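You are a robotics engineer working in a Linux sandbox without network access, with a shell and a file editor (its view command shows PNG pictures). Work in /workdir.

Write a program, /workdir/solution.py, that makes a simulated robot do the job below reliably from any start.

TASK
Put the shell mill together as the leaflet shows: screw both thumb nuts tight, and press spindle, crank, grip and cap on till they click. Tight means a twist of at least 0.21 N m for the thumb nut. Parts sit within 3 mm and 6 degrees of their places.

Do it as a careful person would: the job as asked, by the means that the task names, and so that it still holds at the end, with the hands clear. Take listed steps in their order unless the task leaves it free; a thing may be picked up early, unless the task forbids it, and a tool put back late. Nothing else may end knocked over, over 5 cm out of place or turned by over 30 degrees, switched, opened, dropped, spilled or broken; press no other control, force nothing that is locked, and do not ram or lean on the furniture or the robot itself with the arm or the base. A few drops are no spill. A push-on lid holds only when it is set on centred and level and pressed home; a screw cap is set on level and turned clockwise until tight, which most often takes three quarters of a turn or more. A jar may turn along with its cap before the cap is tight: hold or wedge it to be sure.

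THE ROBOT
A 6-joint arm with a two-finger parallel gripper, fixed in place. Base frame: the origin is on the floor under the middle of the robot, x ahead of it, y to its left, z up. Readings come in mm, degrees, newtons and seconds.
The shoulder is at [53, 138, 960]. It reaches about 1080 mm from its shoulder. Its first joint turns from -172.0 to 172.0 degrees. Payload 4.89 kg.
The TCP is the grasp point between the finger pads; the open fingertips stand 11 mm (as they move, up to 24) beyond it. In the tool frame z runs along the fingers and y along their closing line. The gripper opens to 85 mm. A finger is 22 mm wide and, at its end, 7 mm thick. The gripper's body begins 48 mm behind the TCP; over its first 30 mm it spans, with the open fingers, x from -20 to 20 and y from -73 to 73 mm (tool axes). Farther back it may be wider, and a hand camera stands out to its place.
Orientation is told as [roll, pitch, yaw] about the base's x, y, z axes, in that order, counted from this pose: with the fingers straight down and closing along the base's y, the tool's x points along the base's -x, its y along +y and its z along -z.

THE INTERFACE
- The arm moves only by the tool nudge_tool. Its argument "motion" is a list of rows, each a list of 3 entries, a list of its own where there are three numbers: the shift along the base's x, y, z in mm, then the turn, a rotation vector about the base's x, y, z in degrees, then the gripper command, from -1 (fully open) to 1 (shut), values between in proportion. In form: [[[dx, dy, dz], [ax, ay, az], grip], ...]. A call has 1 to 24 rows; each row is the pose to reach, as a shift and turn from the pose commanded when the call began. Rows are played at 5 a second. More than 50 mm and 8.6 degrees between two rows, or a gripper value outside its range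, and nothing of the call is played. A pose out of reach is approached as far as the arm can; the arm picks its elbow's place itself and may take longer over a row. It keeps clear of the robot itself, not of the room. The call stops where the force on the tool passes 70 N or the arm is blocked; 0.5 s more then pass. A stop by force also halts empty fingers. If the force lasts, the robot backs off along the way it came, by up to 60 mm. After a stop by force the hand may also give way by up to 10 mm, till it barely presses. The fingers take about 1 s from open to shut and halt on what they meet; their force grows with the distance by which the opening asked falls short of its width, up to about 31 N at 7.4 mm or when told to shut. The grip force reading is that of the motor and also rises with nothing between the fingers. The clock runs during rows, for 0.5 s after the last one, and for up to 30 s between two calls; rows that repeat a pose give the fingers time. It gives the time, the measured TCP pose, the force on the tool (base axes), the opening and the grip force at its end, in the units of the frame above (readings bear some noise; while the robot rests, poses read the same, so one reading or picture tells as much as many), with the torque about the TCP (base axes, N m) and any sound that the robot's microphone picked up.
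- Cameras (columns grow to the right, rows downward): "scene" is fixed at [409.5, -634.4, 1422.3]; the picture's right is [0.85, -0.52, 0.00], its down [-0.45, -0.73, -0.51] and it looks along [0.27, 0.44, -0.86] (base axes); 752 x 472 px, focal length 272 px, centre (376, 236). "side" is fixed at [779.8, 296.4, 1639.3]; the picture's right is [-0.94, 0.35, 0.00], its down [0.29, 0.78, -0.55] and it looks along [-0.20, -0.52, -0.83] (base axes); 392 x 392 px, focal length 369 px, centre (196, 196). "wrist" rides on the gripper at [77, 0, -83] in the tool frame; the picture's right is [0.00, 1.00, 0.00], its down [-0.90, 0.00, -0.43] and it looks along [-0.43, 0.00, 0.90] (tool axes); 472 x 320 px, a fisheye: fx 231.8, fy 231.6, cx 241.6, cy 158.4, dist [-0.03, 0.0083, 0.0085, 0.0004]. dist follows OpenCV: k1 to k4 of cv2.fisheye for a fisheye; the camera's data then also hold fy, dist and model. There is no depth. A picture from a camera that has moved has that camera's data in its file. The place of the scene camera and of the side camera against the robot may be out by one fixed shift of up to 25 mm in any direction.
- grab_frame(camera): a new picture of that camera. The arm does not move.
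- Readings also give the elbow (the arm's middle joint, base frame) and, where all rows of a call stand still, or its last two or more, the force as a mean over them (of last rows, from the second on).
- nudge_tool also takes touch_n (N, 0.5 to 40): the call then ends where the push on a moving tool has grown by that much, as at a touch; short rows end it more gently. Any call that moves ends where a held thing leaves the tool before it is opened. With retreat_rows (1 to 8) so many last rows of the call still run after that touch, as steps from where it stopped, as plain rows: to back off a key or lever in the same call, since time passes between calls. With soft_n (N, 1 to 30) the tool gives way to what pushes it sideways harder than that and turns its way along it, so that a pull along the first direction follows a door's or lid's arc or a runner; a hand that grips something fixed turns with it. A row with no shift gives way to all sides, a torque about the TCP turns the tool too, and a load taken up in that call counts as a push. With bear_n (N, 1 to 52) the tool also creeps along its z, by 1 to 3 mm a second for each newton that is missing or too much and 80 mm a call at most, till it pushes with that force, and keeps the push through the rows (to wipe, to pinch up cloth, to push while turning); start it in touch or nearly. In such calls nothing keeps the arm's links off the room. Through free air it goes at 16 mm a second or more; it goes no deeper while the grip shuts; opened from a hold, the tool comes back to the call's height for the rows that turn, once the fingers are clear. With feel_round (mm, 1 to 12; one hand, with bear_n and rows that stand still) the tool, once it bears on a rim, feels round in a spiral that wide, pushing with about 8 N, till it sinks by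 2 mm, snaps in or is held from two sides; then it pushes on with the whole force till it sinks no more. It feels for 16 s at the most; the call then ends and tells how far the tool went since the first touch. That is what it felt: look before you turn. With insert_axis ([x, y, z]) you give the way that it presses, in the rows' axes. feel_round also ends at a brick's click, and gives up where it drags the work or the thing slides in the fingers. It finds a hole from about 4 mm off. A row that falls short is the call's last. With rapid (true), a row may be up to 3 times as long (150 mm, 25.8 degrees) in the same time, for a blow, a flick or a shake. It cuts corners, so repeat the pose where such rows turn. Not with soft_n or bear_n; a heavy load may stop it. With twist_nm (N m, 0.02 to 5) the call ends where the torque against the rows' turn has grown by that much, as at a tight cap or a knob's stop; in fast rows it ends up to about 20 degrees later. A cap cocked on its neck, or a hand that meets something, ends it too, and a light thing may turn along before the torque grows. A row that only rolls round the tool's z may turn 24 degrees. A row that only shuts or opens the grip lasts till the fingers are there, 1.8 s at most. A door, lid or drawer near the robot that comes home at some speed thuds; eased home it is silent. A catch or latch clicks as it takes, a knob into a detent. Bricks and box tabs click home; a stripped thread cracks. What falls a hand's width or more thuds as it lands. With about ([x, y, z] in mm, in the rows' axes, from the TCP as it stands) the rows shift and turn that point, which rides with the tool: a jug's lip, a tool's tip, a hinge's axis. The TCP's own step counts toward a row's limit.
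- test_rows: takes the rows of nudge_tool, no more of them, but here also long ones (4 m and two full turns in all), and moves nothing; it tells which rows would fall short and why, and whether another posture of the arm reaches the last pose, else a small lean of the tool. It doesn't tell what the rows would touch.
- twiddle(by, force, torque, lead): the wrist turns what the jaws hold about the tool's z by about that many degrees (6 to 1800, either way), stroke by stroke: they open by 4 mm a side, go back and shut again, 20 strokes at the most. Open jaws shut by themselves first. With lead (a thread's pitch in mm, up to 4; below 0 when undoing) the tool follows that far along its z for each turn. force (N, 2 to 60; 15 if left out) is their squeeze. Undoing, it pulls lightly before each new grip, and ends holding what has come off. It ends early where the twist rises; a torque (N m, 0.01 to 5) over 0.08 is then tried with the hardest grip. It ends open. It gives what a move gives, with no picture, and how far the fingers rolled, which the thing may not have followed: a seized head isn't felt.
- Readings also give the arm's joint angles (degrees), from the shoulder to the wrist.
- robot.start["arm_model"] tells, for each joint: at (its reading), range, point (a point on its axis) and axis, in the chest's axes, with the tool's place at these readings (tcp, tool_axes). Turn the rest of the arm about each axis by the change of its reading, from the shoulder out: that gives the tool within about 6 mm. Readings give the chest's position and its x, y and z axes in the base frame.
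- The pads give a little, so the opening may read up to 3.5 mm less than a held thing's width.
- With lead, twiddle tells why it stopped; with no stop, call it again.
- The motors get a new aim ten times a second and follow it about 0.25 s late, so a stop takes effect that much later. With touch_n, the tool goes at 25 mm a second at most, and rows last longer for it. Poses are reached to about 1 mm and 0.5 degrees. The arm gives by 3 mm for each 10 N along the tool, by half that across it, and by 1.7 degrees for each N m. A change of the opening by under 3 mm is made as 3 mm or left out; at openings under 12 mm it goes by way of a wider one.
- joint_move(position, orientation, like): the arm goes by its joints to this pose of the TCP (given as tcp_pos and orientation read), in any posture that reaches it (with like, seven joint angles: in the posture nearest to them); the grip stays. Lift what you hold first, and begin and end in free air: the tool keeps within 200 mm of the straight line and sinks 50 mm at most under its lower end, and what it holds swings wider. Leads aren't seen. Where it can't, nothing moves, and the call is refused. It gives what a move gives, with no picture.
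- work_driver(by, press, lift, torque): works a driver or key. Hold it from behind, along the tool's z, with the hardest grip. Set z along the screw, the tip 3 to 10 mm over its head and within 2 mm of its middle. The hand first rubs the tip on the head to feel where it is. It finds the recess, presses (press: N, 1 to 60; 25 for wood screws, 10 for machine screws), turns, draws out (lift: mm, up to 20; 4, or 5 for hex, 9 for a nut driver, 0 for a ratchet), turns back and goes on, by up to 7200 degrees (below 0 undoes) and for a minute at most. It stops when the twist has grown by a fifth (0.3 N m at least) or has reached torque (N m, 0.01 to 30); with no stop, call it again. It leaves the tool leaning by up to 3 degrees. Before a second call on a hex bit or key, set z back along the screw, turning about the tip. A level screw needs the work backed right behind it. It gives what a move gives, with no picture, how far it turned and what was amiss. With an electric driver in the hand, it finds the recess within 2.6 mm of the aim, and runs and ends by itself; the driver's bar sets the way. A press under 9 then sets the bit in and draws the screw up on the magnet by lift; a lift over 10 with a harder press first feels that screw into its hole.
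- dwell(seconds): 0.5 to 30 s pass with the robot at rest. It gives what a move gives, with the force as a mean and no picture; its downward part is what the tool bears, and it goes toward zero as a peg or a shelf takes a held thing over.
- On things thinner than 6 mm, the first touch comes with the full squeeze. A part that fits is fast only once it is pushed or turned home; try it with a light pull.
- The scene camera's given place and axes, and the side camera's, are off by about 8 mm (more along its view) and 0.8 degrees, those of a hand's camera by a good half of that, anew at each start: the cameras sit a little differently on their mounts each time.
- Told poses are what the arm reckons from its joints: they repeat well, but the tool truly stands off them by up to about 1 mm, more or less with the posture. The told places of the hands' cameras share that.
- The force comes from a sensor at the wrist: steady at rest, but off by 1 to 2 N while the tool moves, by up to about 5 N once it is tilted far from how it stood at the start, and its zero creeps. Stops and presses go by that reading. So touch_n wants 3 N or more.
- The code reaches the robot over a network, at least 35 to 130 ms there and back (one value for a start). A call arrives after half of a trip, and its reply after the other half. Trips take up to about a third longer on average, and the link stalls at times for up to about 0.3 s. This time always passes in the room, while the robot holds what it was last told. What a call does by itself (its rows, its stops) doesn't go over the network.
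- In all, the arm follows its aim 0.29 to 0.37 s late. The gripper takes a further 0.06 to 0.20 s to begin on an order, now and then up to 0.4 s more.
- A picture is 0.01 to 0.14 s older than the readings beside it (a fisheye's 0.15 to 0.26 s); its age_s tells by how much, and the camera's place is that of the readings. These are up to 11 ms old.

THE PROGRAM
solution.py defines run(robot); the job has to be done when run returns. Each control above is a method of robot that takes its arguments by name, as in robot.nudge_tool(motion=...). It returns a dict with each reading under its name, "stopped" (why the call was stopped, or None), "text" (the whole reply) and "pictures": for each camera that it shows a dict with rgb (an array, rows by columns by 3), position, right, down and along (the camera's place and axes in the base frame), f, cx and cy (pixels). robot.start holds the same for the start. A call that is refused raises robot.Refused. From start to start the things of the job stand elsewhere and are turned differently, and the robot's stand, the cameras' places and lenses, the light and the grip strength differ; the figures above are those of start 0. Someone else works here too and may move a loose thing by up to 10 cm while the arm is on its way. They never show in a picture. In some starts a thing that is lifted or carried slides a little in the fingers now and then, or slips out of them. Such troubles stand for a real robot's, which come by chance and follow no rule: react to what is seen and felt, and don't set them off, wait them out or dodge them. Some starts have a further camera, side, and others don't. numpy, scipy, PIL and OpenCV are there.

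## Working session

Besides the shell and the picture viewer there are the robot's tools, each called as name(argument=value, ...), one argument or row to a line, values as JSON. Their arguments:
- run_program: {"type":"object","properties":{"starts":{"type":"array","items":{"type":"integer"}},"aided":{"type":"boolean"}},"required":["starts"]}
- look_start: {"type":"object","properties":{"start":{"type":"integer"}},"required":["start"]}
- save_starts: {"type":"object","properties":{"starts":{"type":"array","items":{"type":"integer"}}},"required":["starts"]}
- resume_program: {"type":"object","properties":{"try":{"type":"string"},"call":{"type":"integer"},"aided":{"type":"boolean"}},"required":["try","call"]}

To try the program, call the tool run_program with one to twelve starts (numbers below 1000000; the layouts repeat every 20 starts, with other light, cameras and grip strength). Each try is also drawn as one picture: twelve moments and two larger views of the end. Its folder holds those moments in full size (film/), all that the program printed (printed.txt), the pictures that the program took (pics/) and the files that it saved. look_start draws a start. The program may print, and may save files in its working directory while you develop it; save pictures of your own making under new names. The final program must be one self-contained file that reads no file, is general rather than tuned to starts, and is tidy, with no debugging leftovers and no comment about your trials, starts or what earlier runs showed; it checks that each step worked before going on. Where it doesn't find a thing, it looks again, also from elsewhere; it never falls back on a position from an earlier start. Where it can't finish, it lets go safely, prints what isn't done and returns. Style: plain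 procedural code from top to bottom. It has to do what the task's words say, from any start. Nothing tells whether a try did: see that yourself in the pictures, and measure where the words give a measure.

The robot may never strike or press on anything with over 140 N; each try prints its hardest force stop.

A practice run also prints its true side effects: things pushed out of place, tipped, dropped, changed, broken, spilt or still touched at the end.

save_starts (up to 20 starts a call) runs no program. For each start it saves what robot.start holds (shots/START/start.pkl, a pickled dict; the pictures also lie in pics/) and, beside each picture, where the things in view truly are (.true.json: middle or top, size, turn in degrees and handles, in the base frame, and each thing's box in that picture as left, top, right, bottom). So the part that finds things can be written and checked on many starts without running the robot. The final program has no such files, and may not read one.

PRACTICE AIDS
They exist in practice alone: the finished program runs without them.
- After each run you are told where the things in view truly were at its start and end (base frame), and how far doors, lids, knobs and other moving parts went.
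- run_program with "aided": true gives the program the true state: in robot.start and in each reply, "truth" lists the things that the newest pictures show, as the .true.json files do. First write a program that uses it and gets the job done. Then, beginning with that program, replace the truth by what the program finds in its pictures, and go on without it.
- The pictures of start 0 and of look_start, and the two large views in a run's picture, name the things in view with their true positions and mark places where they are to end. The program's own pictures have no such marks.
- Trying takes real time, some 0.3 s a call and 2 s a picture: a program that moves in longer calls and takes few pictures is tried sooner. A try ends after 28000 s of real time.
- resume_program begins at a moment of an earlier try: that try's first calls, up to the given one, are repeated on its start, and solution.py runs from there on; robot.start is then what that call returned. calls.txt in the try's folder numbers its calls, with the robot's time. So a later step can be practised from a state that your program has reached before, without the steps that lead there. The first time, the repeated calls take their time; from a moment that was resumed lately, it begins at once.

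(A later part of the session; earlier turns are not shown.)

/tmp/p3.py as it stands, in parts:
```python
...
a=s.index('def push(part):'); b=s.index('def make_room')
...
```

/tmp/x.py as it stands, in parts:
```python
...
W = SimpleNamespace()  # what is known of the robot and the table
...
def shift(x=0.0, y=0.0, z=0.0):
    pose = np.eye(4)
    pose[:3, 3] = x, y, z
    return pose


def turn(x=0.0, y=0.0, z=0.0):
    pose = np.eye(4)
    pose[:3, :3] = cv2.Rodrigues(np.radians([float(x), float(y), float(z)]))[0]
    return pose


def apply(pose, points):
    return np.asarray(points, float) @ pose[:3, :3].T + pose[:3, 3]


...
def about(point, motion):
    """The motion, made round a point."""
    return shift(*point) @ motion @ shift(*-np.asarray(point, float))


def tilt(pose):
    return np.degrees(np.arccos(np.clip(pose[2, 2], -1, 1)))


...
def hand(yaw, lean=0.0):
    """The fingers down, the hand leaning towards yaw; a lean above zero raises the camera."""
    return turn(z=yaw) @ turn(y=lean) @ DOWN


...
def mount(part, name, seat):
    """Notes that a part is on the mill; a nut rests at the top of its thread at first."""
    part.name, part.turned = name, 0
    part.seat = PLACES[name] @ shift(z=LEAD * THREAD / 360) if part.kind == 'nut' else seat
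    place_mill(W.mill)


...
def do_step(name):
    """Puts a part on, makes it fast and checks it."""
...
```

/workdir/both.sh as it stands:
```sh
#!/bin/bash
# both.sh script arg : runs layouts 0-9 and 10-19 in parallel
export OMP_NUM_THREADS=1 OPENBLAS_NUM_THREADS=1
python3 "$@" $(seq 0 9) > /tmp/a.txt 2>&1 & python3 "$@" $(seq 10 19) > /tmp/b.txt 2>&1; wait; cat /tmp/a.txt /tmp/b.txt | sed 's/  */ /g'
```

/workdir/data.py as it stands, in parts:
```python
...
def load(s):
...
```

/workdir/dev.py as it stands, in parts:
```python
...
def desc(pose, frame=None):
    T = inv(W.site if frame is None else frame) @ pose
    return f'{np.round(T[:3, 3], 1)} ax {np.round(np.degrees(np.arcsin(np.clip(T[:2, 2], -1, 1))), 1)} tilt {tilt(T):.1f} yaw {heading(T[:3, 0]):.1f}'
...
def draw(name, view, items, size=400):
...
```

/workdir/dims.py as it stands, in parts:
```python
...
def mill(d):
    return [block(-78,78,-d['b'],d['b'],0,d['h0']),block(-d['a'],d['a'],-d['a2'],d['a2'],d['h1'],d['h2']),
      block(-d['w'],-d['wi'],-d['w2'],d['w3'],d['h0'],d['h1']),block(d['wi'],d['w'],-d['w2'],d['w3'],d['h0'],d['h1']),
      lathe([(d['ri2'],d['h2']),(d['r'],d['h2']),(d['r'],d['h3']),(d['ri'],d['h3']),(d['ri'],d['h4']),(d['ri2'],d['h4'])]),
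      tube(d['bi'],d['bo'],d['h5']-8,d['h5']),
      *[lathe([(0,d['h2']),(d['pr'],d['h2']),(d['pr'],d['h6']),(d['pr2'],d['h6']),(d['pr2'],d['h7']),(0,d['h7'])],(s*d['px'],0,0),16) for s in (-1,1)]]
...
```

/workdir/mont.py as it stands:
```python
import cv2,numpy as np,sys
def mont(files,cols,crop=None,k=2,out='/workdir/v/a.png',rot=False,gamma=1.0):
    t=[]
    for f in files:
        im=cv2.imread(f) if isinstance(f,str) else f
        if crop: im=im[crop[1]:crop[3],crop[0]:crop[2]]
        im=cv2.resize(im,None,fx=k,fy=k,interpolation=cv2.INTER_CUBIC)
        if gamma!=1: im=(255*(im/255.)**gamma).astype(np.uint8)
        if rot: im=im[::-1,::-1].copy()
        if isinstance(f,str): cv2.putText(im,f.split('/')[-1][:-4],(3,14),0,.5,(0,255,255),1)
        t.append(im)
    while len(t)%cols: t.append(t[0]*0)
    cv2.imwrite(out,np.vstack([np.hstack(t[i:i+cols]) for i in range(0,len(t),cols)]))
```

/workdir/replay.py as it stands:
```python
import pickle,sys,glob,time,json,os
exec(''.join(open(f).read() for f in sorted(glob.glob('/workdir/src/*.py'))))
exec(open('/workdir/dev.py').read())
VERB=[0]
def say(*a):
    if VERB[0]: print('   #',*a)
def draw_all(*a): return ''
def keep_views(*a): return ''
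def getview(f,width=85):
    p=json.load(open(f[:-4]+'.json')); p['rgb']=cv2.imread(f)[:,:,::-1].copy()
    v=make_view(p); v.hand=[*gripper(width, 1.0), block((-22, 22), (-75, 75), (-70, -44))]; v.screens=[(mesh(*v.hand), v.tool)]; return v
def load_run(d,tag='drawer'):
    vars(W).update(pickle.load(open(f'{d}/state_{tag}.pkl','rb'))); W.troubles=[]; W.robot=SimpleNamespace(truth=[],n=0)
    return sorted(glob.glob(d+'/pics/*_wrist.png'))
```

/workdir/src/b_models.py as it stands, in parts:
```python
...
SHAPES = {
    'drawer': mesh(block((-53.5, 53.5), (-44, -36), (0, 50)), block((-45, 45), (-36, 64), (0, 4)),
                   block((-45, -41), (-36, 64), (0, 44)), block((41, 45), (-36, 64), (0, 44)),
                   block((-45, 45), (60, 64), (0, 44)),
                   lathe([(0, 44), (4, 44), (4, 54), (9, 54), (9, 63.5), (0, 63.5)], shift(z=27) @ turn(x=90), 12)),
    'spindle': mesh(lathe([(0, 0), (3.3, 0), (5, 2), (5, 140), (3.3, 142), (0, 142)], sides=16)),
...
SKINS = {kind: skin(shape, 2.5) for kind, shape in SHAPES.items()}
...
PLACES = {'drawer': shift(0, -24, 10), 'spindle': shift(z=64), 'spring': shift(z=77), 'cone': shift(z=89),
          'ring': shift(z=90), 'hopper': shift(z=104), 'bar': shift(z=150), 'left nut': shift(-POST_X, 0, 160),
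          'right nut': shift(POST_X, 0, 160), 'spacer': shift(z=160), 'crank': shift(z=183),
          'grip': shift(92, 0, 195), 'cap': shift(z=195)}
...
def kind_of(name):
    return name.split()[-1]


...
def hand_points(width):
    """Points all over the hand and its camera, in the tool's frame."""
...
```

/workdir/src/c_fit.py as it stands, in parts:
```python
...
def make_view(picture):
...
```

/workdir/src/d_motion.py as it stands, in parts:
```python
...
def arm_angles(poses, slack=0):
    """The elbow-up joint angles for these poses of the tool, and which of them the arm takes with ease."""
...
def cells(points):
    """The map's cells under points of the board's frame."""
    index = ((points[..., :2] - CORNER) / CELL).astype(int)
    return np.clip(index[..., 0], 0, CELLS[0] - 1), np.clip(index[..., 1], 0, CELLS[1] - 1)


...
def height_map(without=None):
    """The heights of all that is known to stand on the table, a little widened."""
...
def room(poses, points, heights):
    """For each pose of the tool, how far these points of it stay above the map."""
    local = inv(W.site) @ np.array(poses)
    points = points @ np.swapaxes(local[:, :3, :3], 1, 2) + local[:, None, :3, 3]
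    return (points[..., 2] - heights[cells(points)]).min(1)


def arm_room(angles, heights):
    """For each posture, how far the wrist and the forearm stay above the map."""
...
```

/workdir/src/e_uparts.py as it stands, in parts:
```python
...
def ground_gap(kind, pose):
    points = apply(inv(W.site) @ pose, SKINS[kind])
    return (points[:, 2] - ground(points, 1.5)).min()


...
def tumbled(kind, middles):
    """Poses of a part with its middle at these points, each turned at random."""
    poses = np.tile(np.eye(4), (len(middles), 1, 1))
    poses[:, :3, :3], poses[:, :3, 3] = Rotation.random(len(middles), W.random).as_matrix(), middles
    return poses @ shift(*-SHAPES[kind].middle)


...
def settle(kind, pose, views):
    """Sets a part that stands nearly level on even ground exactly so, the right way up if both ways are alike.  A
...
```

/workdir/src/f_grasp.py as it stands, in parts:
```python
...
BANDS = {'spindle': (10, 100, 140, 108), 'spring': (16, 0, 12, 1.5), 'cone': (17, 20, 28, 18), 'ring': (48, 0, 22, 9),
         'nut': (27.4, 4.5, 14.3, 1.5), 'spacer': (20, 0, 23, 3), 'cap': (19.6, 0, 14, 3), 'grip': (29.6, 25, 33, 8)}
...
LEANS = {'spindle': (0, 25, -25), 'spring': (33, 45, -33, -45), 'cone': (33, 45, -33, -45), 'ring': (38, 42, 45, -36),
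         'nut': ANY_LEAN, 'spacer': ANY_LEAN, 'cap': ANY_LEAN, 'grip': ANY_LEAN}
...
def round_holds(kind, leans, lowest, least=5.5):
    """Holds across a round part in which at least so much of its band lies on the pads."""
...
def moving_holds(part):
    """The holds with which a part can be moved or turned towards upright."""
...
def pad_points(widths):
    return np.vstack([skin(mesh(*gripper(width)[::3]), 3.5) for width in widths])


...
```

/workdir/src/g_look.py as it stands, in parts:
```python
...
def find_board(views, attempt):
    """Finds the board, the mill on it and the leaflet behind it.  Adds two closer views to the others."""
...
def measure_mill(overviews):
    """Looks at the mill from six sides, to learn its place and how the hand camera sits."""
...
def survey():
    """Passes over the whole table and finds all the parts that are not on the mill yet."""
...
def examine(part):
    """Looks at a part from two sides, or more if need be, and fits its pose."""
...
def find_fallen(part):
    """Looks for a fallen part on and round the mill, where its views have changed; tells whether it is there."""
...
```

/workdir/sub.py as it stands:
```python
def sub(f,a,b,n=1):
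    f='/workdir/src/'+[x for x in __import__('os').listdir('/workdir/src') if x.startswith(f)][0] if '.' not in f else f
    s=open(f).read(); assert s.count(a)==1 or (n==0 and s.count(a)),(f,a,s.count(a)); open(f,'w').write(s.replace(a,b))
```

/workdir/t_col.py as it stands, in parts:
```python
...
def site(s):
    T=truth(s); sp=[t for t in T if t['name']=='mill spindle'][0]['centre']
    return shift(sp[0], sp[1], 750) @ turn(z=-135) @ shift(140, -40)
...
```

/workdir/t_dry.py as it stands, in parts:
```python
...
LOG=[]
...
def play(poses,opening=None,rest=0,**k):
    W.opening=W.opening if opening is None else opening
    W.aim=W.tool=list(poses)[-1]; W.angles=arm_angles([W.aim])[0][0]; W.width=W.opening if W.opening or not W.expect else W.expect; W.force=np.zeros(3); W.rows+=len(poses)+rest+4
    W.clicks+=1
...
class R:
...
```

View /workdir/v/a.png

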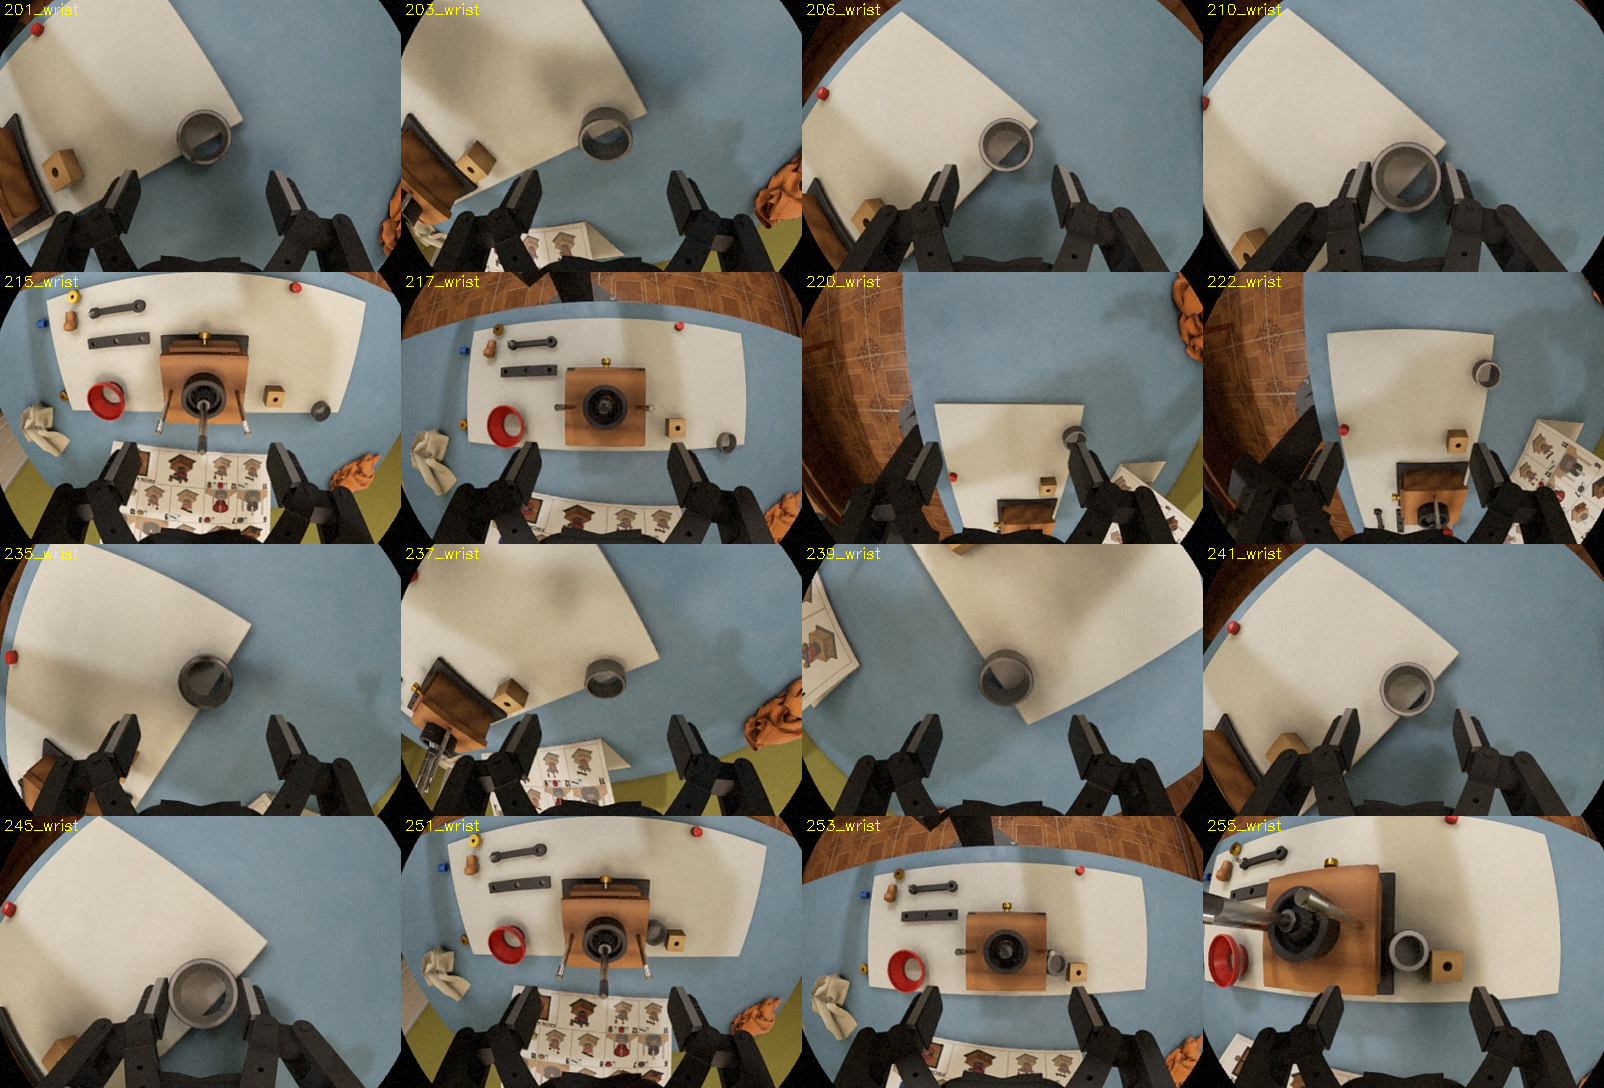

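View /workdir/v/b.png

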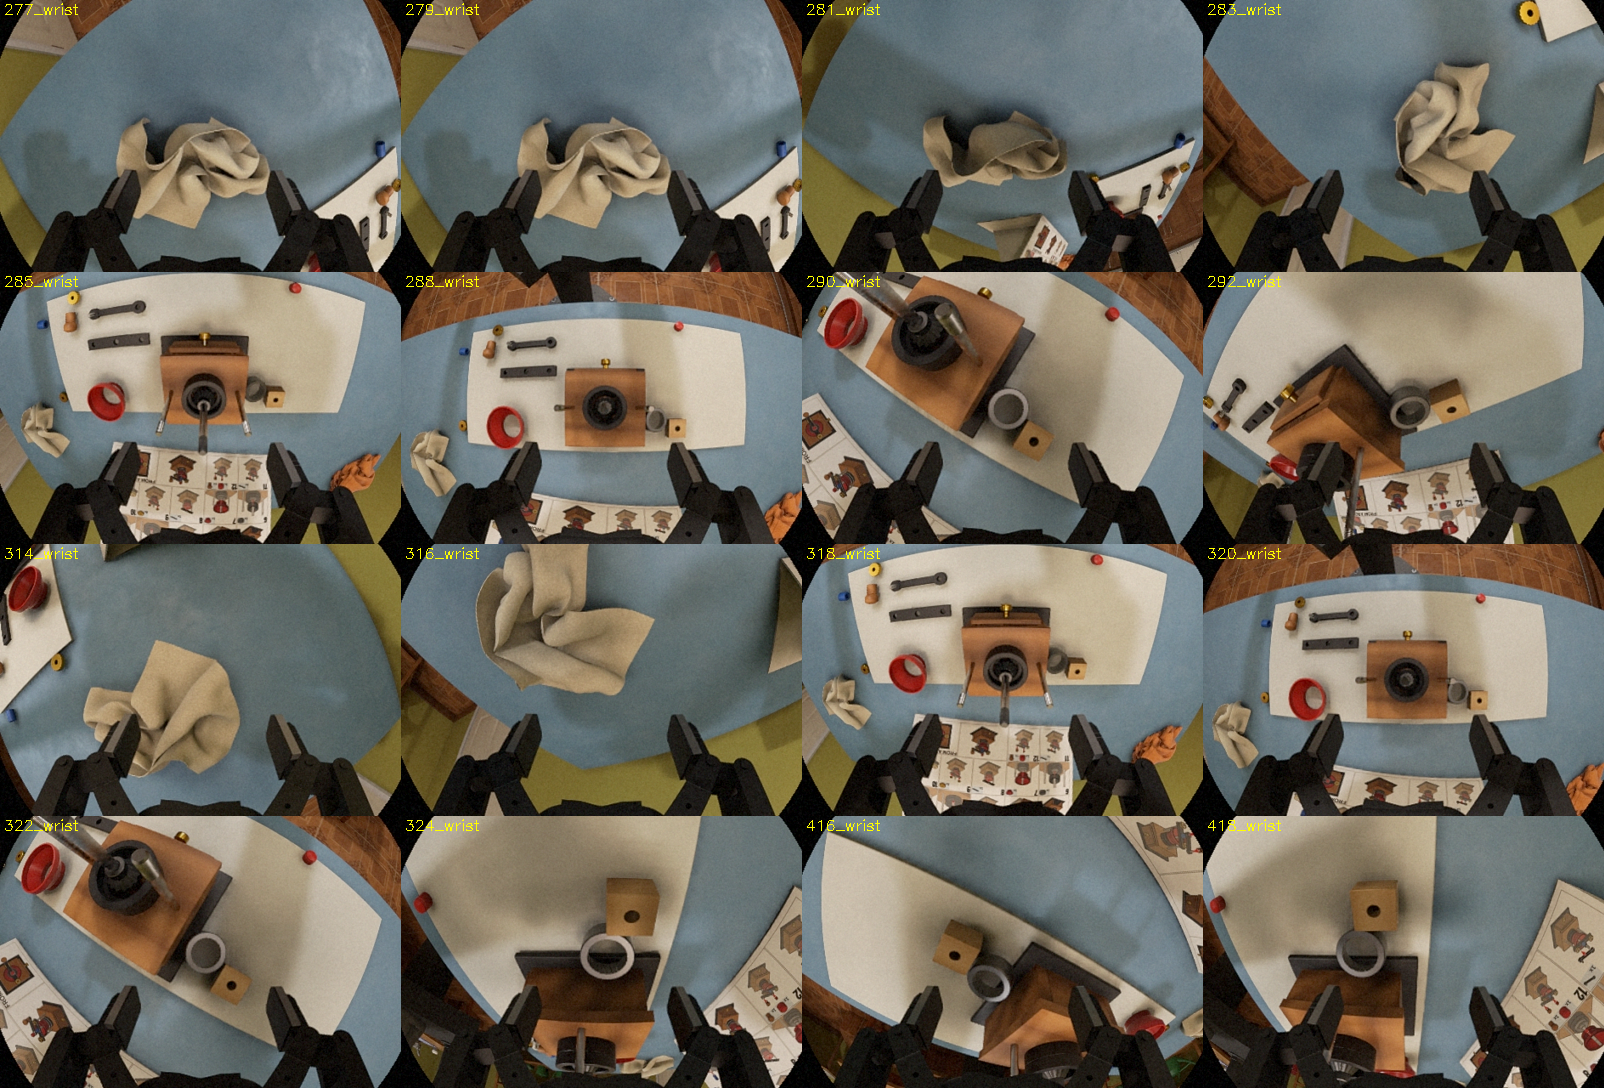

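```bash
cd /workdir && cat > t_129.py <<'EOF'
exec(open('replay.py').read())
def bearings(d):
    fs=sorted(glob.glob(d+'/pics/*_wrist.png')); q=fs[1:]
    global look
    def look(pose,opening=None): return getview(q.pop(0))
    W.robot=SimpleNamespace(truth=[],n=0); W.bias, W.mount, W.opening, W.clicks, W.surveys = np.zeros(3), np.eye(4), 85.0, 0, 0
    W.parts, W.misses, W.troubles, W.held, W.fallen, W.searches = [], [], [], None, None, 0; W.random=np.random.default_rng(0)
    vs=[]
    for f in sorted(glob.glob(d+'/pics/000_*.png')):
        p=json.load(open(f[:-4]+'.json')); p['rgb']=cv2.imread(f)[:,:,::-1].copy(); vs.append(make_view(p))
    find_board(vs,0); measure_mill(vs[-2:]); survey()
if __name__=='__main__':
    d='runs/035_start129'; VERB[0]=1
    bearings(d)
    pickle.dump({k:v for k,v in vars(W).items() if k not in('robot',)},open('v/w129.pkl','wb'))
EOF
python3 t_129.py
cat > t_129b.py <<'EOF'
exec(open('t_129.py').read().split("if __name__")[0])
vars(W).update(pickle.load(open('v/w129.pkl','rb'))); W.robot=SimpleNamespace(truth=[dict(name='ring burr',centre=np.array([599,-240,767.]),tilt=0)],n=0); VERB[0]=1
d='runs/035_start129/pics/%03d_wrist.png'
for n in ('drawer','spindle','spring','cone'): mount([p for p in W.parts if p.kind==n][0],n,PLACES[n])
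ring=[p for p in W.parts if p.kind=='ring'][0]
W.before=[getview(d%i) for i in (197,199)]
def mill_views(): return [getview(d%i) for i in MV]
def viewpoint(*a): return None
ims=[]
def draw_all(name,views,pose): ims.append(np.hstack([draw(None,v,[(SHAPES['ring'],pose)],260) for v in views[-2:]])); return ''
for MV,EX in (((251,253),(255,257,261,263)),((285,288),(290,292,294,296)),((318,320),(322,324,328,330))):
    print(find_fallen(ring)); q=list(EX)
    def look(*a): return getview(d%q.pop(0))
    try: examine(ring)
    except Lost as e: print(e)
from mont import mont
mont(ims,2,k=1)
EOF
python3 t_129b.py
```

```text
   # board [ 519.18 -290.81  744.13] -134.83100671641472 0.7042253172881636 0.6896185966528815
   # cal 0.7182043491432782 [ 2.  -2.2  6.6] ax [0. 0.] tilt 0.0 yaw 0.0 [ 1.43 -1.22 -5.06] [-0.19 -0.12 -0.26] [0. 0. 0.]
   # site [2.2 0.5 0. ] ax [-0. -0.] tilt 0.0 yaw -0.1
   # mill [2.1 0.4 0. ] ax [-0. -0.] tilt 0.0 yaw -0.2 False 0.72
   # found drawer [-258.7  -99.2   -0. ] ax [0.7 0.2] tilt 0.7 yaw -0.2 171
   # found hopper [201.8  40.7  -0.1] ax [ 0.4 -0.1] tilt 0.4 yaw -0.1 98
   # found bar [167.3 -74.2   0.9] ax [-0.   0.7] tilt 0.7 yaw -0.4 139
   # found crank [ 116.7 -135.9   -0.2] ax [-0.3  7.5] tilt 7.5 yaw 0.0 76
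   # found nut [ 254.1 -178.3   -1.5] ax [ 0.1 -4.8] tilt 4.8 yaw 5.4 29
   # found nut [359.3  50.8 -11. ] ax [ -6.7 -12.8] tilt 14.5 yaw 13.0 23
   # found holder [-138.2   41.1    0.5] ax [-0.6  0.2] tilt 0.6 yaw 89.9 52
   # found grip [ 270.6 -150.4   10. ] ax [ 8.9 77.5] tilt 81.2 yaw 133.2 37
   # found spacer [ 378.5 -143.7   -1.6] ax [-82.8   7.1] tilt 90.9 yaw 78.4 16
   # found cap [-155.8 -175.8   -0.3] ax [-1.9  0.1] tilt 1.9 yaw 0.7 25
   # found ring [-296.3   86.8    0.2] ax [0.3 0.4] tilt 0.5 yaw -1.0 58
   # found cone [ -76.9 -180.2   -0.2] ax [-0.8 -0.3] tilt 0.8 yaw 1.0 33
   # found spring [-22.4 144.7 -12.3] ax [-1.7 -4.4] tilt 4.7 yaw 8.6 13
   # fallen odds ring 625.2738645272852 
   # fallen ring [-94.8  23.1  27.3] ax [15.5 -0.6] tilt 164.4 yaw -163.1 0.74 [0.82] TRUTH-off [-0.2  0.7 -0.3] tilt 0 
True
   # examine ring [-94.3  23.8  27.5] ax [15.8 -1.4] tilt 164.2 yaw -5.1 [0.75 0.75] gap -0.4 TRUTH-off [-0.8  0.1 -0.4] tilt 0  
   # fallen odds ring 595.8333204709061 
   # fallen ring [-95.2  23.2  27.2] ax [16.5 -0.4] tilt 163.5 yaw -135.9 0.74 [0.89] TRUTH-off [-0.   0.6 -0.2] tilt 0 
True
   # examine ring [-94.2  24.1  27.5] ax [15.8 -0. ] tilt 164.2 yaw -0.1 [0.71 0.8 ] gap -0.5 TRUTH-off [-0.9 -0.3 -0.4] tilt 0  
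   # fallen odds ring 646.5280251193545 
   # fallen ring [-95.2  23.4  26.4] ax [16.5 -0.7] tilt 163.5 yaw 129.7 0.73 [0.8] TRUTH-off [0.  0.5 0.6] tilt 0 
True
   # examine ring [-94.1  23.8  27.4] ax [16.2 -1.5] tilt 163.7 yaw -5.5 [0.7  0.75] gap -0.6 TRUTH-off [-1.   0.2 -0.4] tilt 0  
```

View /workdir/v/a.png

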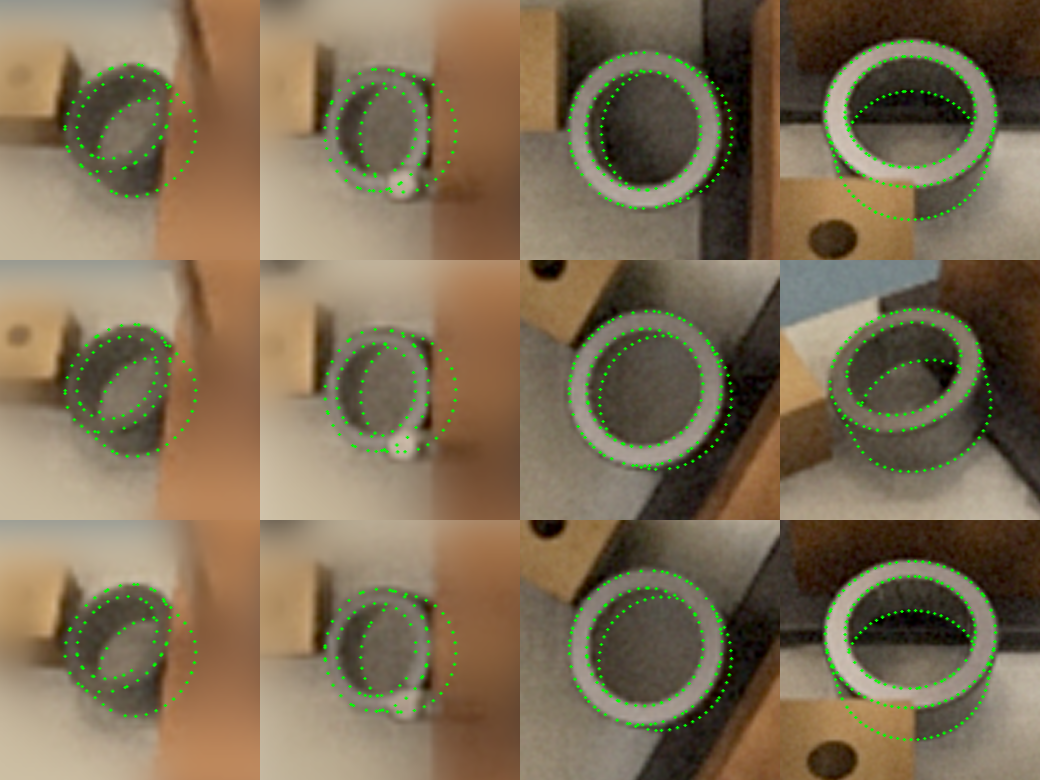

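```bash
cd /workdir && cat t_dry.py t_room.py
```

```text
# planning only: no physics, no pictures
import pickle,sys,glob,time,os
exec(''.join(open(f).read() for f in sorted(glob.glob('/workdir/src/*.py'))))
exec(open('/workdir/dev.py').read())
LOG=[]
def say(*a):
    if a[0] in ('set down','TROUBLE','push') or a[0]=='take' and (a[6]>0 and a[1] not in('spring','cone','ring','hopper','grip') or a[6]>50 or a[8]>13): LOG.append(' '.join(str(x) for x in a))
def keep(t): return ''
def miss(*a): return ''
def play(poses,opening=None,rest=0,**k):
    W.opening=W.opening if opening is None else opening
    W.aim=W.tool=list(poses)[-1]; W.angles=arm_angles([W.aim])[0][0]; W.width=W.opening if W.opening or not W.expect else W.expect; W.force=np.zeros(3); W.rows+=len(poses)+rest+4
    W.clicks+=1
def snap(): return SimpleNamespace(tool=W.tool,pose=W.tool@CAMERA)
def fit(shape,pose,*a,**k): return pose,1.
def examine(part):
    if part.kind=='spindle' and tilt(part.pose)>60: part.pose=part.pose@turn(z=heading(part.pose[2,:2])); part.pose=shift(z=-ground_gap('spindle',part.pose))@part.pose
    views=[]
    for pitch in (88,50): views.append(look(viewpoint(part,150+.6*max(SHAPES[part.kind].size),pitch,views)))
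def seen_in_hand(v): return W.in_hand,1.
def follow_mill(v): return 1.
def draw_all(*a): return ''
def tighten(*a): pass
class R:
    def twiddle(s,**k): return {'fingers rolled':900,'stopped':None}
def note(r): return r
def true_pose(k): return ''
def mill_views(): return []
def survey(): raise Trouble('survey')
_take,_let=take,let_go
def take(p,g,o): W.expect=g.width; _take(p,g,o)
def let_go(*a): W.expect=0; _let(*a)
def recover(t): raise t
if __name__=='__main__':
  for s in map(int,sys.argv[2:]):
    vars(W).update(pickle.load(open(f'v/world{s}.pkl','rb'))); W.robot=R(); W.fallen=None; W.troubles=[]; W.searches=0; W.random=np.random.default_rng(0); [setattr(p,'bad_holds',[]) for p in W.parts]; W.opening=85; W.expect=0; W.clicks=0; W.rows=0; LOG.clear(); t0=time.time()
    play([W.site@shift(300,-50,227)@hand(0)])
    for name in PLACES:
        try: do_step(name)
        except Trouble as t:
            part=min([p for p in W.parts if p.kind==kind_of(name) and not p.name] or W.parts,key=lambda p:tilt(p.pose))
            LOG.append(f'!!! {name}: {t} {desc(part.pose)}'); W.held=None; W.expect=0; part.name,part.seat=name,PLACES[name]; place_mill(W.mill); play([W.site@shift(0,-50,327)@hand(0)])
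    print(s,f'{time.time()-t0:.0f}s rows {W.rows}'); print('\n'.join('     '+l for l in LOG if sys.argv[1]=='v' or '!!!' in l),flush=True)
import sys,pickle,glob,time
exec(open('solution.py').read().split('# ---------------------------------------------------------------- DEV')[0])
np.set_printoptions(precision=2,suppress=True,linewidth=200)
d=pickle.load(open(sys.argv[1],'rb')); vars(W).update(d['W']); part=[p for p in W.parts if p.kind==d['part'].kind and not p.name][0]
print(inv(W.site)@part.pose)
holds=moving_holds(part); heights=height_map(without=part)
poses=part.pose@np.array([g.swing@g.pose for g in holds]); w=holds[0].width
down=poses[:,2,2]<-.5
for op in (w+16,w+8,w+4):
    r1=room(poses,pad_points((w,op)),heights); r0=room(poses@shift(z=-12),pad_points((w,op)),heights)
    wh=hand_points(op); ok=down&(r1>0.9)&(r0>2)
    print(op,down.sum(),(down&(r1>0.9)).sum(),ok.sum(), 'best pad room',r1[down].max())
    if ok.any():
        r2=room(poses[ok],wh[wh[:,2]<2],heights); print(' hand',r2.max(),(r2>4).sum())
        a,e=arm_angles(poses[ok]); print(' reach',e.sum(),(e&(r2>4)).sum(),(e&(r2>4)&(arm_room(a,heights)>8)).sum())
```

```bash
cd /workdir && cat > t_hem.py <<'EOF'
# dry run: parts dropped at random near the mill or other things
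import sys
exec(open('t_dry.py').read().split("if __name__")[0])
def say(*a):
    if a[0] in ('set down','TROUBLE','push','take'): LOG.append(' '.join(str(x) for x in a))
def exact(part):
    H=W.fixed.copy()
    for o in W.parts:
        if o is not part:
            p=apply(inv(W.site)@o.pose,SKINS[o.kind]); np.maximum.at(H,cells(p),p[:,2])
    return cv2.morphologyEx(H,cv2.MORPH_CLOSE,np.ones((2,2)))
def rest(part,pose,rng,slide=0):
    H=exact(part); P=SKINS[part.kind]; c=P.mean(0); P2=P[::max(1,len(P)//900)]
    def drop(ps):
        ps=np.array(ps); ps[:,2,3]-=room(ps,P2,H); return ps,(ps[:,2,:3]@c+ps[:,2,3])
    ps,z=drop([pose]); pose,z=ps[0],z[0]
    for size in [6]*25+[3]*8+[1]*6+[.3]*4:
        m=apply(pose,c); ps,zs=drop([shift(*rng.normal(size=2)*slide*size/6)@about(m,turn(*rng.normal(size=2)*size))@pose for _ in range(14)])
        if zs.min()<z: pose,z=ps[zs.argmin()],zs.min()
    return pose
_ex=examine
def examine(part):
    if getattr(part,'dirty',0): part.pose=rest(part,part.pose,RNG); part.dirty=0
    part.pose=settle(part.kind,part.pose,[]); _ex(part)
_sd,_push=set_down,push
def set_down():
    p=W.held; _sd(); p.dirty=1
def push(p,*a): _push(p,*a); p.dirty=1
kinds=sys.argv[1].split(',')
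for s in map(int,sys.argv[2:]):
  for name in kinds:
   for rep in range(int(os.environ.get('N',2))):
    RNG=rng=np.random.default_rng([s,rep,len(name)])
    vars(W).update(pickle.load(open(f'v/world{s}.pkl','rb'))); W.robot=R(); W.fallen=None; W.troubles=[]; W.searches=0; W.misses=[]; W.random=np.random.default_rng(0); [setattr(p,'bad_holds',[]) for p in W.parts]; W.opening=85; W.expect=0; W.clicks=0; W.rows=0; LOG.clear(); t0=time.time()
    play([W.site@shift(0,-50,327)@hand(0)])
    name={'nut':'left nut'}.get(name,name)
    for n in PLACES:
        if n==name: break
        mount([p for p in W.parts if p.kind==kind_of(n) and not p.name][0],n,PLACES[n])
    part=[p for p in W.parts if p.kind==kind_of(name) and not p.name][0]; W.fallen=part
    while 1:
        x,y=rng.uniform(-150,150),rng.uniform(-150,130)
        if max(abs(x),abs(y))<70: continue
        p=rest(part,tumbled(part.kind,[apply(W.mill,(x,y,0))])[0] if rep else W.mill@shift(x,y)@turn(x=180*(rng.random()<.7))@shift(*-SHAPES[part.kind].middle),rng,1.5)
        W.random=np.random.default_rng([s,rep,int(abs(x)*100)])
        if ground_gap(part.kind,p)<11 and apply(inv(W.site)@p,SHAPES[part.kind].middle)[2]<45: break
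    part.pose=p; d=np.round(apply(inv(W.mill)@p,SHAPES[part.kind].middle)),round(tilt(p))
    try: do_step(name); r='ok'
    except Trouble as t: r='!!! '+str(t)
    print(name,s,rep,*d,r,f'{time.time()-t0:.0f}s',sum(l.startswith('take') for l in LOG),sum(l.startswith('push') for l in LOG),flush=True)
    if os.environ.get('V'): print('\n'.join('     '+l for l in LOG),flush=True)
EOF
time ./both.sh t_hem.py spring,cone,ring,nut,spacer,grip,cap > v/hem0.txt; grep -c ok v/hem0.txt; grep '!!!\|Error' v/hem0.txt | sort | cut -c1-120
```

```text
224
cap 0 0 [ 95. -25. 8.] 177 !!! the fingers have no room at the cap 3s 0 0
cap 10 0 [ 32. 107. -2.] 177 !!! the fingers have no room at the cap 3s 0 0
cap 12 0 [ 25. 102. -2.] 177 !!! the fingers have no room at the cap 2s 0 0
cap 17 1 [-91. 108. -1.] 0 !!! the fingers have no room at the cap 2s 0 0
cap 18 0 [ 98. -25. 8.] 177 !!! the fingers have no room at the cap 2s 0 0
cap 2 0 [-94. 79. 8.] 177 !!! the fingers have no room at the cap 2s 0 0
cap 3 1 [ -6. 108. -1.] 0 !!! the fingers have no room at the cap 3s 0 0
cap 4 0 [ 91. 103. -2.] 177 !!! the fingers have no room at the cap 2s 0 0
cap 6 0 [-60. 112. -2.] 177 !!! the fingers have no room at the cap 2s 0 0
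cone 1 0 [-133. -54. 14.] 180 !!! the fingers have no room at the cone 3s 0 0
cone 10 0 [-133. 120. 4.] 180 !!! the fingers have no room at the cone 3s 0 0
cone 11 0 [ 51. -88. 14.] 180 !!! the fingers have no room at the cone 3s 0 0
cone 12 0 [-97. 37. 14.] 180 !!! the fingers have no room at the cone 3s 0 0
cone 16 0 [115. 104. 4.] 180 !!! the fingers have no room at the cone 3s 0 0
cone 16 1 [ 30. -97. 13.] 110 !!! the fingers have no room at the cone 4s 0 0
cone 17 0 [-106. 76. 14.] 180 !!! the fingers have no room at the cone 3s 0 0
cone 18 0 [-140. 2. 14.] 180 !!! the fingers have no room at the cone 2s 0 0
cone 6 0 [144. -63. 14.] 180 !!! the fingers have no room at the cone 8s 1 0
cone 7 0 [133. 118. 4.] 180 !!! the fingers have no room at the cone 2s 0 0
cone 9 0 [-90. -43. 14.] 180 !!! the fingers have no room at the cone 2s 0 0
grip 10 0 [-132. 124. 10.] 176 !!! the fingers have no room at the grip 3s 0 0
grip 11 0 [ 56. -93. 20.] 176 !!! the fingers have no room at the grip 4s 0 0
grip 12 0 [-95. 35. 20.] 176 !!! the fingers have no room at the grip 2s 0 0
grip 14 1 [-147. 79. 20.] 176 !!! the fingers have no room at the grip 2s 0 0
grip 16 0 [122. 111. 10.] 176 !!! the fingers have no room at the grip 4s 0 0
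grip 16 1 [ 38. -92. 14.] 81 !!! the fingers have no room at the grip 5s 0 0
grip 17 0 [-106. 72. 20.] 176 !!! the fingers have no room at the grip 2s 0 0
grip 17 1 [-92. -2. 14.] 81 !!! the fingers have no room at the grip 3s 0 0
grip 18 0 [-146. 5. 20.] 176 !!! the fingers have no room at the grip 3s 0 0
grip 3 1 [ 65. 114. 4.] 81 !!! the fingers have no room at the grip 4s 0 0
grip 4 1 [ 31. -99. 14.] 81 !!! the fingers have no room at the grip 3s 0 0
left nut 0 0 [102. -21. 7.] 180 !!! the fingers have no room at the nut 3s 0 0
left nut 10 0 [ 35. 110. -3.] 180 !!! the fingers have no room at the nut 2s 0 0
left nut 11 0 [ 90. -127. 7.] 180 !!! the fingers have no room at the nut 5s 1 0
left nut 12 0 [ 31. 106. -3.] 180 !!! the fingers have no room at the nut 2s 0 0
left nut 14 0 [-127. 10. 7.] 180 !!! the fingers have no room at the nut 2s 0 0
left nut 14 1 [ 35. -88. 13.] 90 !!! the fingers have no room at the nut 2s 0 0
left nut 18 0 [100. -31. 7.] 180 !!! the fingers have no room at the nut 2s 0 0
left nut 19 0 [130. 51. 7.] 180 !!! the fingers have no room at the nut 2s 0 0
left nut 2 0 [-93. 75. 7.] 180 !!! the fingers have no room at the nut 2s 0 0
left nut 4 0 [ 90. 108. -3.] 180 !!! the fingers have no room at the nut 2s 0 0
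left nut 5 0 [-96. -48. 7.] 180 !!! the fingers have no room at the nut 2s 0 0
left nut 6 0 [-61. 109. -3.] 180 !!! the fingers have no room at the nut 3s 0 0
left nut 6 1 [ 19. 107. -3.] 0 !!! the fingers have no room at the nut 3s 0 0
left nut 9 0 [ 68. -110. 7.] 180 !!! the fingers have no room at the nut 2s 0 0
ring 10 0 [-134. 119. 1.] 180 !!! the fingers have no room at the ring 3s 0 0
ring 12 0 [-93. 33. 17.] 165 !!! the fingers have no room at the ring 2s 0 0
ring 16 0 [120. 116. 1.] 180 !!! the fingers have no room at the ring 4s 0 0
spacer 17 1 [-62. 119. 2.] 0 !!! the fingers have no room at the spacer 6s 0 0
spacer 18 1 [ 21. 115. -0.] 90 !!! the fingers have no room at the spacer 7s 0 0
spring 15 0 [ 21. 106. -4.] 180 !!! the fingers have no room at the spring 5s 0 0
spring 17 1 [-66. 120. -4.] 0 !!! there is no place to look from 0s 0 0
spring 18 1 [ 35. 100. -4.] 0 !!! the fingers have no room at the spring 3s 0 0
spring 3 0 [ 81. 101. -4.] 180 !!! the fingers have no room at the spring 4s 0 0
spring 3 1 [-31. -86. 6.] 0 !!! the fingers have no room at the spring 4s 0 0
spring 4 1 [-52. 103. -4.] 0 !!! the fingers have no room at the spring 3s 0 0
spring 8 0 [ 94. -20. 8.] 90 !!! the fingers have no room at the spring 14s 1 0
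real	8m8.406s
user	15m26.984s
sys	0m4.319s
```

```bash
cd /workdir && cat > /tmp/e.py <<'EOF'
from sub import sub
sub('f_', '''def round_holds(kind, leans, lowest, least=5.5):
    """Holds across a round part in which at least so much of its band lies on the pads."""
    width, low, high, _ = BANDS[kind]
''', '''def round_holds(kind, leans, width, low, high, lowest, least=5.5):
    """Holds across a round part in which at least so much of a band lies on the pads."""
''')
sub('f_', """            cost += 3 * max(0, 5.5 - touching) + 2 * max(0, abs(aside) - 6)
""", """            cost += 3 * max(0, 5.5 - touching) + 2 * max(0, abs(aside) - 6) + 15 * (abs(lean) > 140)
""")
sub('f_', "round_holds(kind, LEANS[kind], BANDS[kind][3])", "round_holds(kind, LEANS[kind], *BANDS[kind])")
sub('f_', """        leans = 0, 20, -20, 35, -35, 48, 65, 80, -48, -65, 95, -80, 115, -95, 135, -115
        return round_holds(part.kind, leans, 1.5, 2.5)
""", """        leans = 0, 20, -20, 35, -35, 48, 65, 80, -48, -65, 95, -80, 115, -95, 135, -115, -135, 150, -150, 165, -165
        band = CONE_FOOT if part.kind == 'cone' and tilt(part.pose) > 135 else BANDS[part.kind][:3]
        return round_holds(part.kind, leans, *band, 1.5, 2.5)
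""")
sub('f_', """# How the hand may lean against""", """CONE_FOOT = 31.4, 0, 8.5  # the band of a cone that is upside down
# How the hand may lean against""")
EOF
PYTHONPATH=. python3 /tmp/e.py; grep -n "round_holds" src/*.py *.py | grep -v "final_0\|solution"; (time ./both.sh t_hem.py ring,nut,cone,grip,cap > v/hem1.txt) 2>&1 | grep real; grep -c ok v/hem1.txt; grep '!!!\|Error' v/hem1.txt | sort | cut -c1-120
```

```text
src/f_grasp.py:23:def round_holds(kind, leans, width, low, high, lowest, least=5.5):
src/f_grasp.py:65:    return round_holds(kind, LEANS[kind], *BANDS[kind]) + (slanting_holds() if kind == 'spindle' else [])
src/f_grasp.py:82:        return round_holds(part.kind, leans, *band, 1.5, 2.5)
Still running in the background as job /tmp/bash_jobs.1000/85d41ea26679 (pid 19572).
```

```bash
cat /tmp/bash_jobs.1000/85d41ea26679/stdout | tail -45
```

```text
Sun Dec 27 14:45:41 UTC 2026
src/f_grasp.py:23:def round_holds(kind, leans, width, low, high, lowest, least=5.5):
src/f_grasp.py:65:    return round_holds(kind, LEANS[kind], *BANDS[kind]) + (slanting_holds() if kind == 'spindle' else [])
src/f_grasp.py:82:        return round_holds(part.kind, leans, *band, 1.5, 2.5)
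real	11m3.032s
183
cap 0 0 [ 95. -25. 8.] 177 !!! the fingers have no room at the cap 6s 0 0
cap 10 0 [ 32. 107. -2.] 177 !!! the fingers have no room at the cap 7s 0 0
cap 17 1 [-91. 108. -1.] 0 !!! the fingers have no room at the cap 4s 0 0
cap 3 1 [ -6. 108. -1.] 0 !!! the fingers have no room at the cap 4s 0 0
cap 4 0 [ 91. 103. -2.] 177 !!! the fingers have no room at the cap 8s 0 0
cap 6 0 [-60. 112. -2.] 177 !!! the fingers have no room at the cap 7s 0 0
cone 16 1 [ 30. -97. 13.] 110 !!! the fingers have no room at the cone 6s 0 0
grip 10 0 [-132. 124. 10.] 176 !!! the fingers have no room at the grip 8s 0 0
grip 16 1 [ 38. -92. 14.] 81 !!! the fingers have no room at the grip 5s 0 0
grip 17 1 [-92. -2. 14.] 81 !!! the fingers have no room at the grip 5s 0 0
grip 3 1 [ 65. 114. 4.] 81 !!! the fingers have no room at the grip 7s 0 0
grip 4 1 [ 31. -99. 14.] 81 !!! the fingers have no room at the grip 6s 0 0
left nut 10 0 [ 35. 110. -3.] 180 !!! the fingers have no room at the nut 5s 0 0
left nut 14 1 [ 35. -88. 13.] 90 !!! the fingers have no room at the nut 4s 0 0
left nut 4 0 [ 90. 108. -3.] 180 !!! the fingers have no room at the nut 6s 0 0
left nut 6 0 [-61. 109. -3.] 180 !!! the fingers have no room at the nut 6s 0 0
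left nut 6 1 [ 19. 107. -3.] 0 !!! the fingers have no room at the nut 5s 0 0
```

```bash
cd /workdir && cat > t_hem2.py <<'EOF'
import sys
src=open('t_hem.py').read()
exec(src.split("kinds=sys.argv")[0])
body=src.split("for rep in range(int(os.environ.get('N',2))):\n")[1].split("    try: do_step")[0]
import textwrap
for c in sys.argv[1:]:
    name,s,rep=c.split(','); s=int(s); rep=int(rep)
    exec(textwrap.dedent(body))
    print(name,s,rep,*d,'leaflet',desc(W.leaflet))
    part.pose=settle(part.kind,part.pose,[])
    holds=moving_holds(part); heights=height_map(without=part)
    poses=part.pose@np.array([g.swing@g.pose for g in holds]); w=holds[0].width
    down=poses[:,2,2]<-.5; poses=poses[down]
    for op in (w+8,):
        r1=room(poses,pad_points((w,op)),heights); r0=room(poses@shift(z=-12),pad_points((w,op)),heights)
        wh=hand_points(op); ok=(r1>0.9)&(r0>2)
        print('  ',op,down.sum(),(r1>0.9).sum(),ok.sum(), 'best pad room',r1.max().round(1),end=' ')
        if ok.any():
            r2=room(poses[ok],wh[wh[:,2]<2],heights); r3=room(poses[ok]@shift(z=-45),wh[wh[:,2]<2],heights); print(' hand',r2.max().round(1),(r2>4).sum(),((r2>4)&(r3>4)).sum(),end=' ')
            a,e=arm_angles(poses[ok]); ar=arm_room(a,heights); g=e&(r2>4)&(r3>4); print(' reach',e.sum(),g.sum(),(g&(ar>8)).sum(), ar[g].max().round(1) if g.any() else '',end='')
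        print()
EOF
python3 t_hem2.py cap,0,0 cap,10,0 cap,17,1 cap,3,1 cap,4,0 cone,16,1 grip,10,0 grip,16,1 grip,17,1 grip,3,1 nut,10,0 nut,14,1 nut,4,0 nut,6,1 spring,3,1 spring,4,1 spring,18,1 spacer,18,1
```

```text
cap 0 0 [ 95. -25.   8.] 177 leaflet [ -0.9 290.1 -10. ] ax [-0.  0.] tilt 0.0 yaw -6.7
   27.6 11904 0 0 best pad room 0.4 
cap 10 0 [ 32. 107.  -2.] 177 leaflet [-10.7 248.1 -10. ] ax [-0.  0.] tilt 0.0 yaw 1.3
   27.6 11904 1620 1503 best pad room 11.2  hand 26.7 14 14  reach 843 14 0 -37.9
cap 17 1 [-91. 108.  -1.] 0 leaflet [ 77.5 250.7 -10. ] ax [-0. -0.] tilt 0.0 yaw 6.6
   27.6 3600 315 289 best pad room 10.0  hand 26.6 14 14  reach 161 14 0 -31.4
cap 3 1 [ -6. 108.  -1.] 0 leaflet [-13.8 275.8 -10. ] ax [-0. -0.] tilt 0.0 yaw -7.2
   27.6 3600 954 926 best pad room 10.0  hand 28.8 9 9  reach 597 9 0 -30.1
cap 4 0 [ 91. 103.  -2.] 177 leaflet [-69.6 260.8 -10. ] ax [-0.  0.] tilt 0.0 yaw -0.9
   27.6 11904 928 893 best pad room 11.4  hand 32.4 71 68  reach 538 68 0 -11.0
cone 16 1 [ 30. -97.  13.] 110 leaflet [-12.1 300.6 -10. ] ax [-0.  0.] tilt 0.0 yaw -3.0
   25 7392 10 10 best pad room 1.6  hand -2.0 0 0  reach 10 0 0 
grip 10 0 [-132.  124.   10.] 176 leaflet [-10.7 248.1 -10. ] ax [-0.  0.] tilt 0.0 yaw 1.3
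   37.6 10080 384 366 best pad room 9.0  hand 29.9 83 83  reach 206 57 0 -22.3
grip 16 1 [ 38. -92.  14.] 81 leaflet [-12.1 300.6 -10. ] ax [-0.  0.] tilt 0.0 yaw -3.0
   37.6 6828 0 0 best pad room -2.3 
grip 17 1 [-92.  -2.  14.] 81 leaflet [ 77.5 250.7 -10. ] ax [-0. -0.] tilt 0.0 yaw 6.6
   37.6 6828 12 12 best pad room 3.1  hand 1.7 0 0  reach 12 0 0 
grip 3 1 [ 65. 114.   4.] 81 leaflet [-13.8 275.8 -10. ] ax [-0. -0.] tilt 0.0 yaw -7.2
   37.6 6828 1516 1494 best pad room 15.1  hand 29.4 117 117  reach 905 114 0 5.1
left nut 10 0 [ 35. 110.  -3.] 180 leaflet [-10.7 248.1 -10. ] ax [-0.  0.] tilt 0.0 yaw 1.3
   35.4 11040 372 334 best pad room 5.8  hand -21.2 0 0  reach 184 0 0 
left nut 14 1 [-148.  -94.    7.] 0 leaflet [-32.3 300.4 -10. ] ax [0. 0.] tilt 0.0 yaw 10.5
   35.4 4440 4440 4440 best pad room 10.9  hand 34.3 3539 3533  reach 3917 3137 2900 158.7
left nut 4 0 [ 90. 108.  -3.] 180 leaflet [-69.6 260.8 -10. ] ax [-0.  0.] tilt 0.0 yaw -0.9
   35.4 11040 270 266 best pad room 5.8  hand 28.9 20 20  reach 155 16 0 -40.1
left nut 6 1 [120.  -9.   7.] 0 leaflet [ 26.6 279.9 -10. ] ax [ 0. -0.] tilt 0.0 yaw 9.0
   35.4 4440 4440 4436 best pad room 10.9  hand 34.3 1260 1260  reach 3941 1175 880 148.4
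spring 3 1 [-31. -86.   6.] 0 leaflet [-13.8 275.8 -10. ] ax [-0. -0.] tilt 0.0 yaw -7.2
   24 14352 44 40 best pad room 9.0  hand 22.0 12 12  reach 14 0 0 
spring 4 1 [-52. 103.  -4.] 0 leaflet [-69.6 260.8 -10. ] ax [-0.  0.] tilt 0.0 yaw -0.9
   24 14352 660 644 best pad room 9.0  hand 30.6 85 84  reach 369 77 0 -3.4
spring 18 1 [ 35. 100.  -4.] 0 leaflet [ 11.2 274.5 -10. ] ax [-0.  0.] tilt 0.0 yaw -10.6
   24 14352 280 276 best pad room 9.0  hand 27.7 30 30  reach 138 30 0 -11.8
spacer 18 1 [ 21. 115.  -0.] 90 leaflet [ 11.2 274.5 -10. ] ax [-0.  0.] tilt 0.0 yaw -10.6
   28 12432 1292 1254 best pad room 9.4  hand 5.1 1 1  reach 608 0 0 
```

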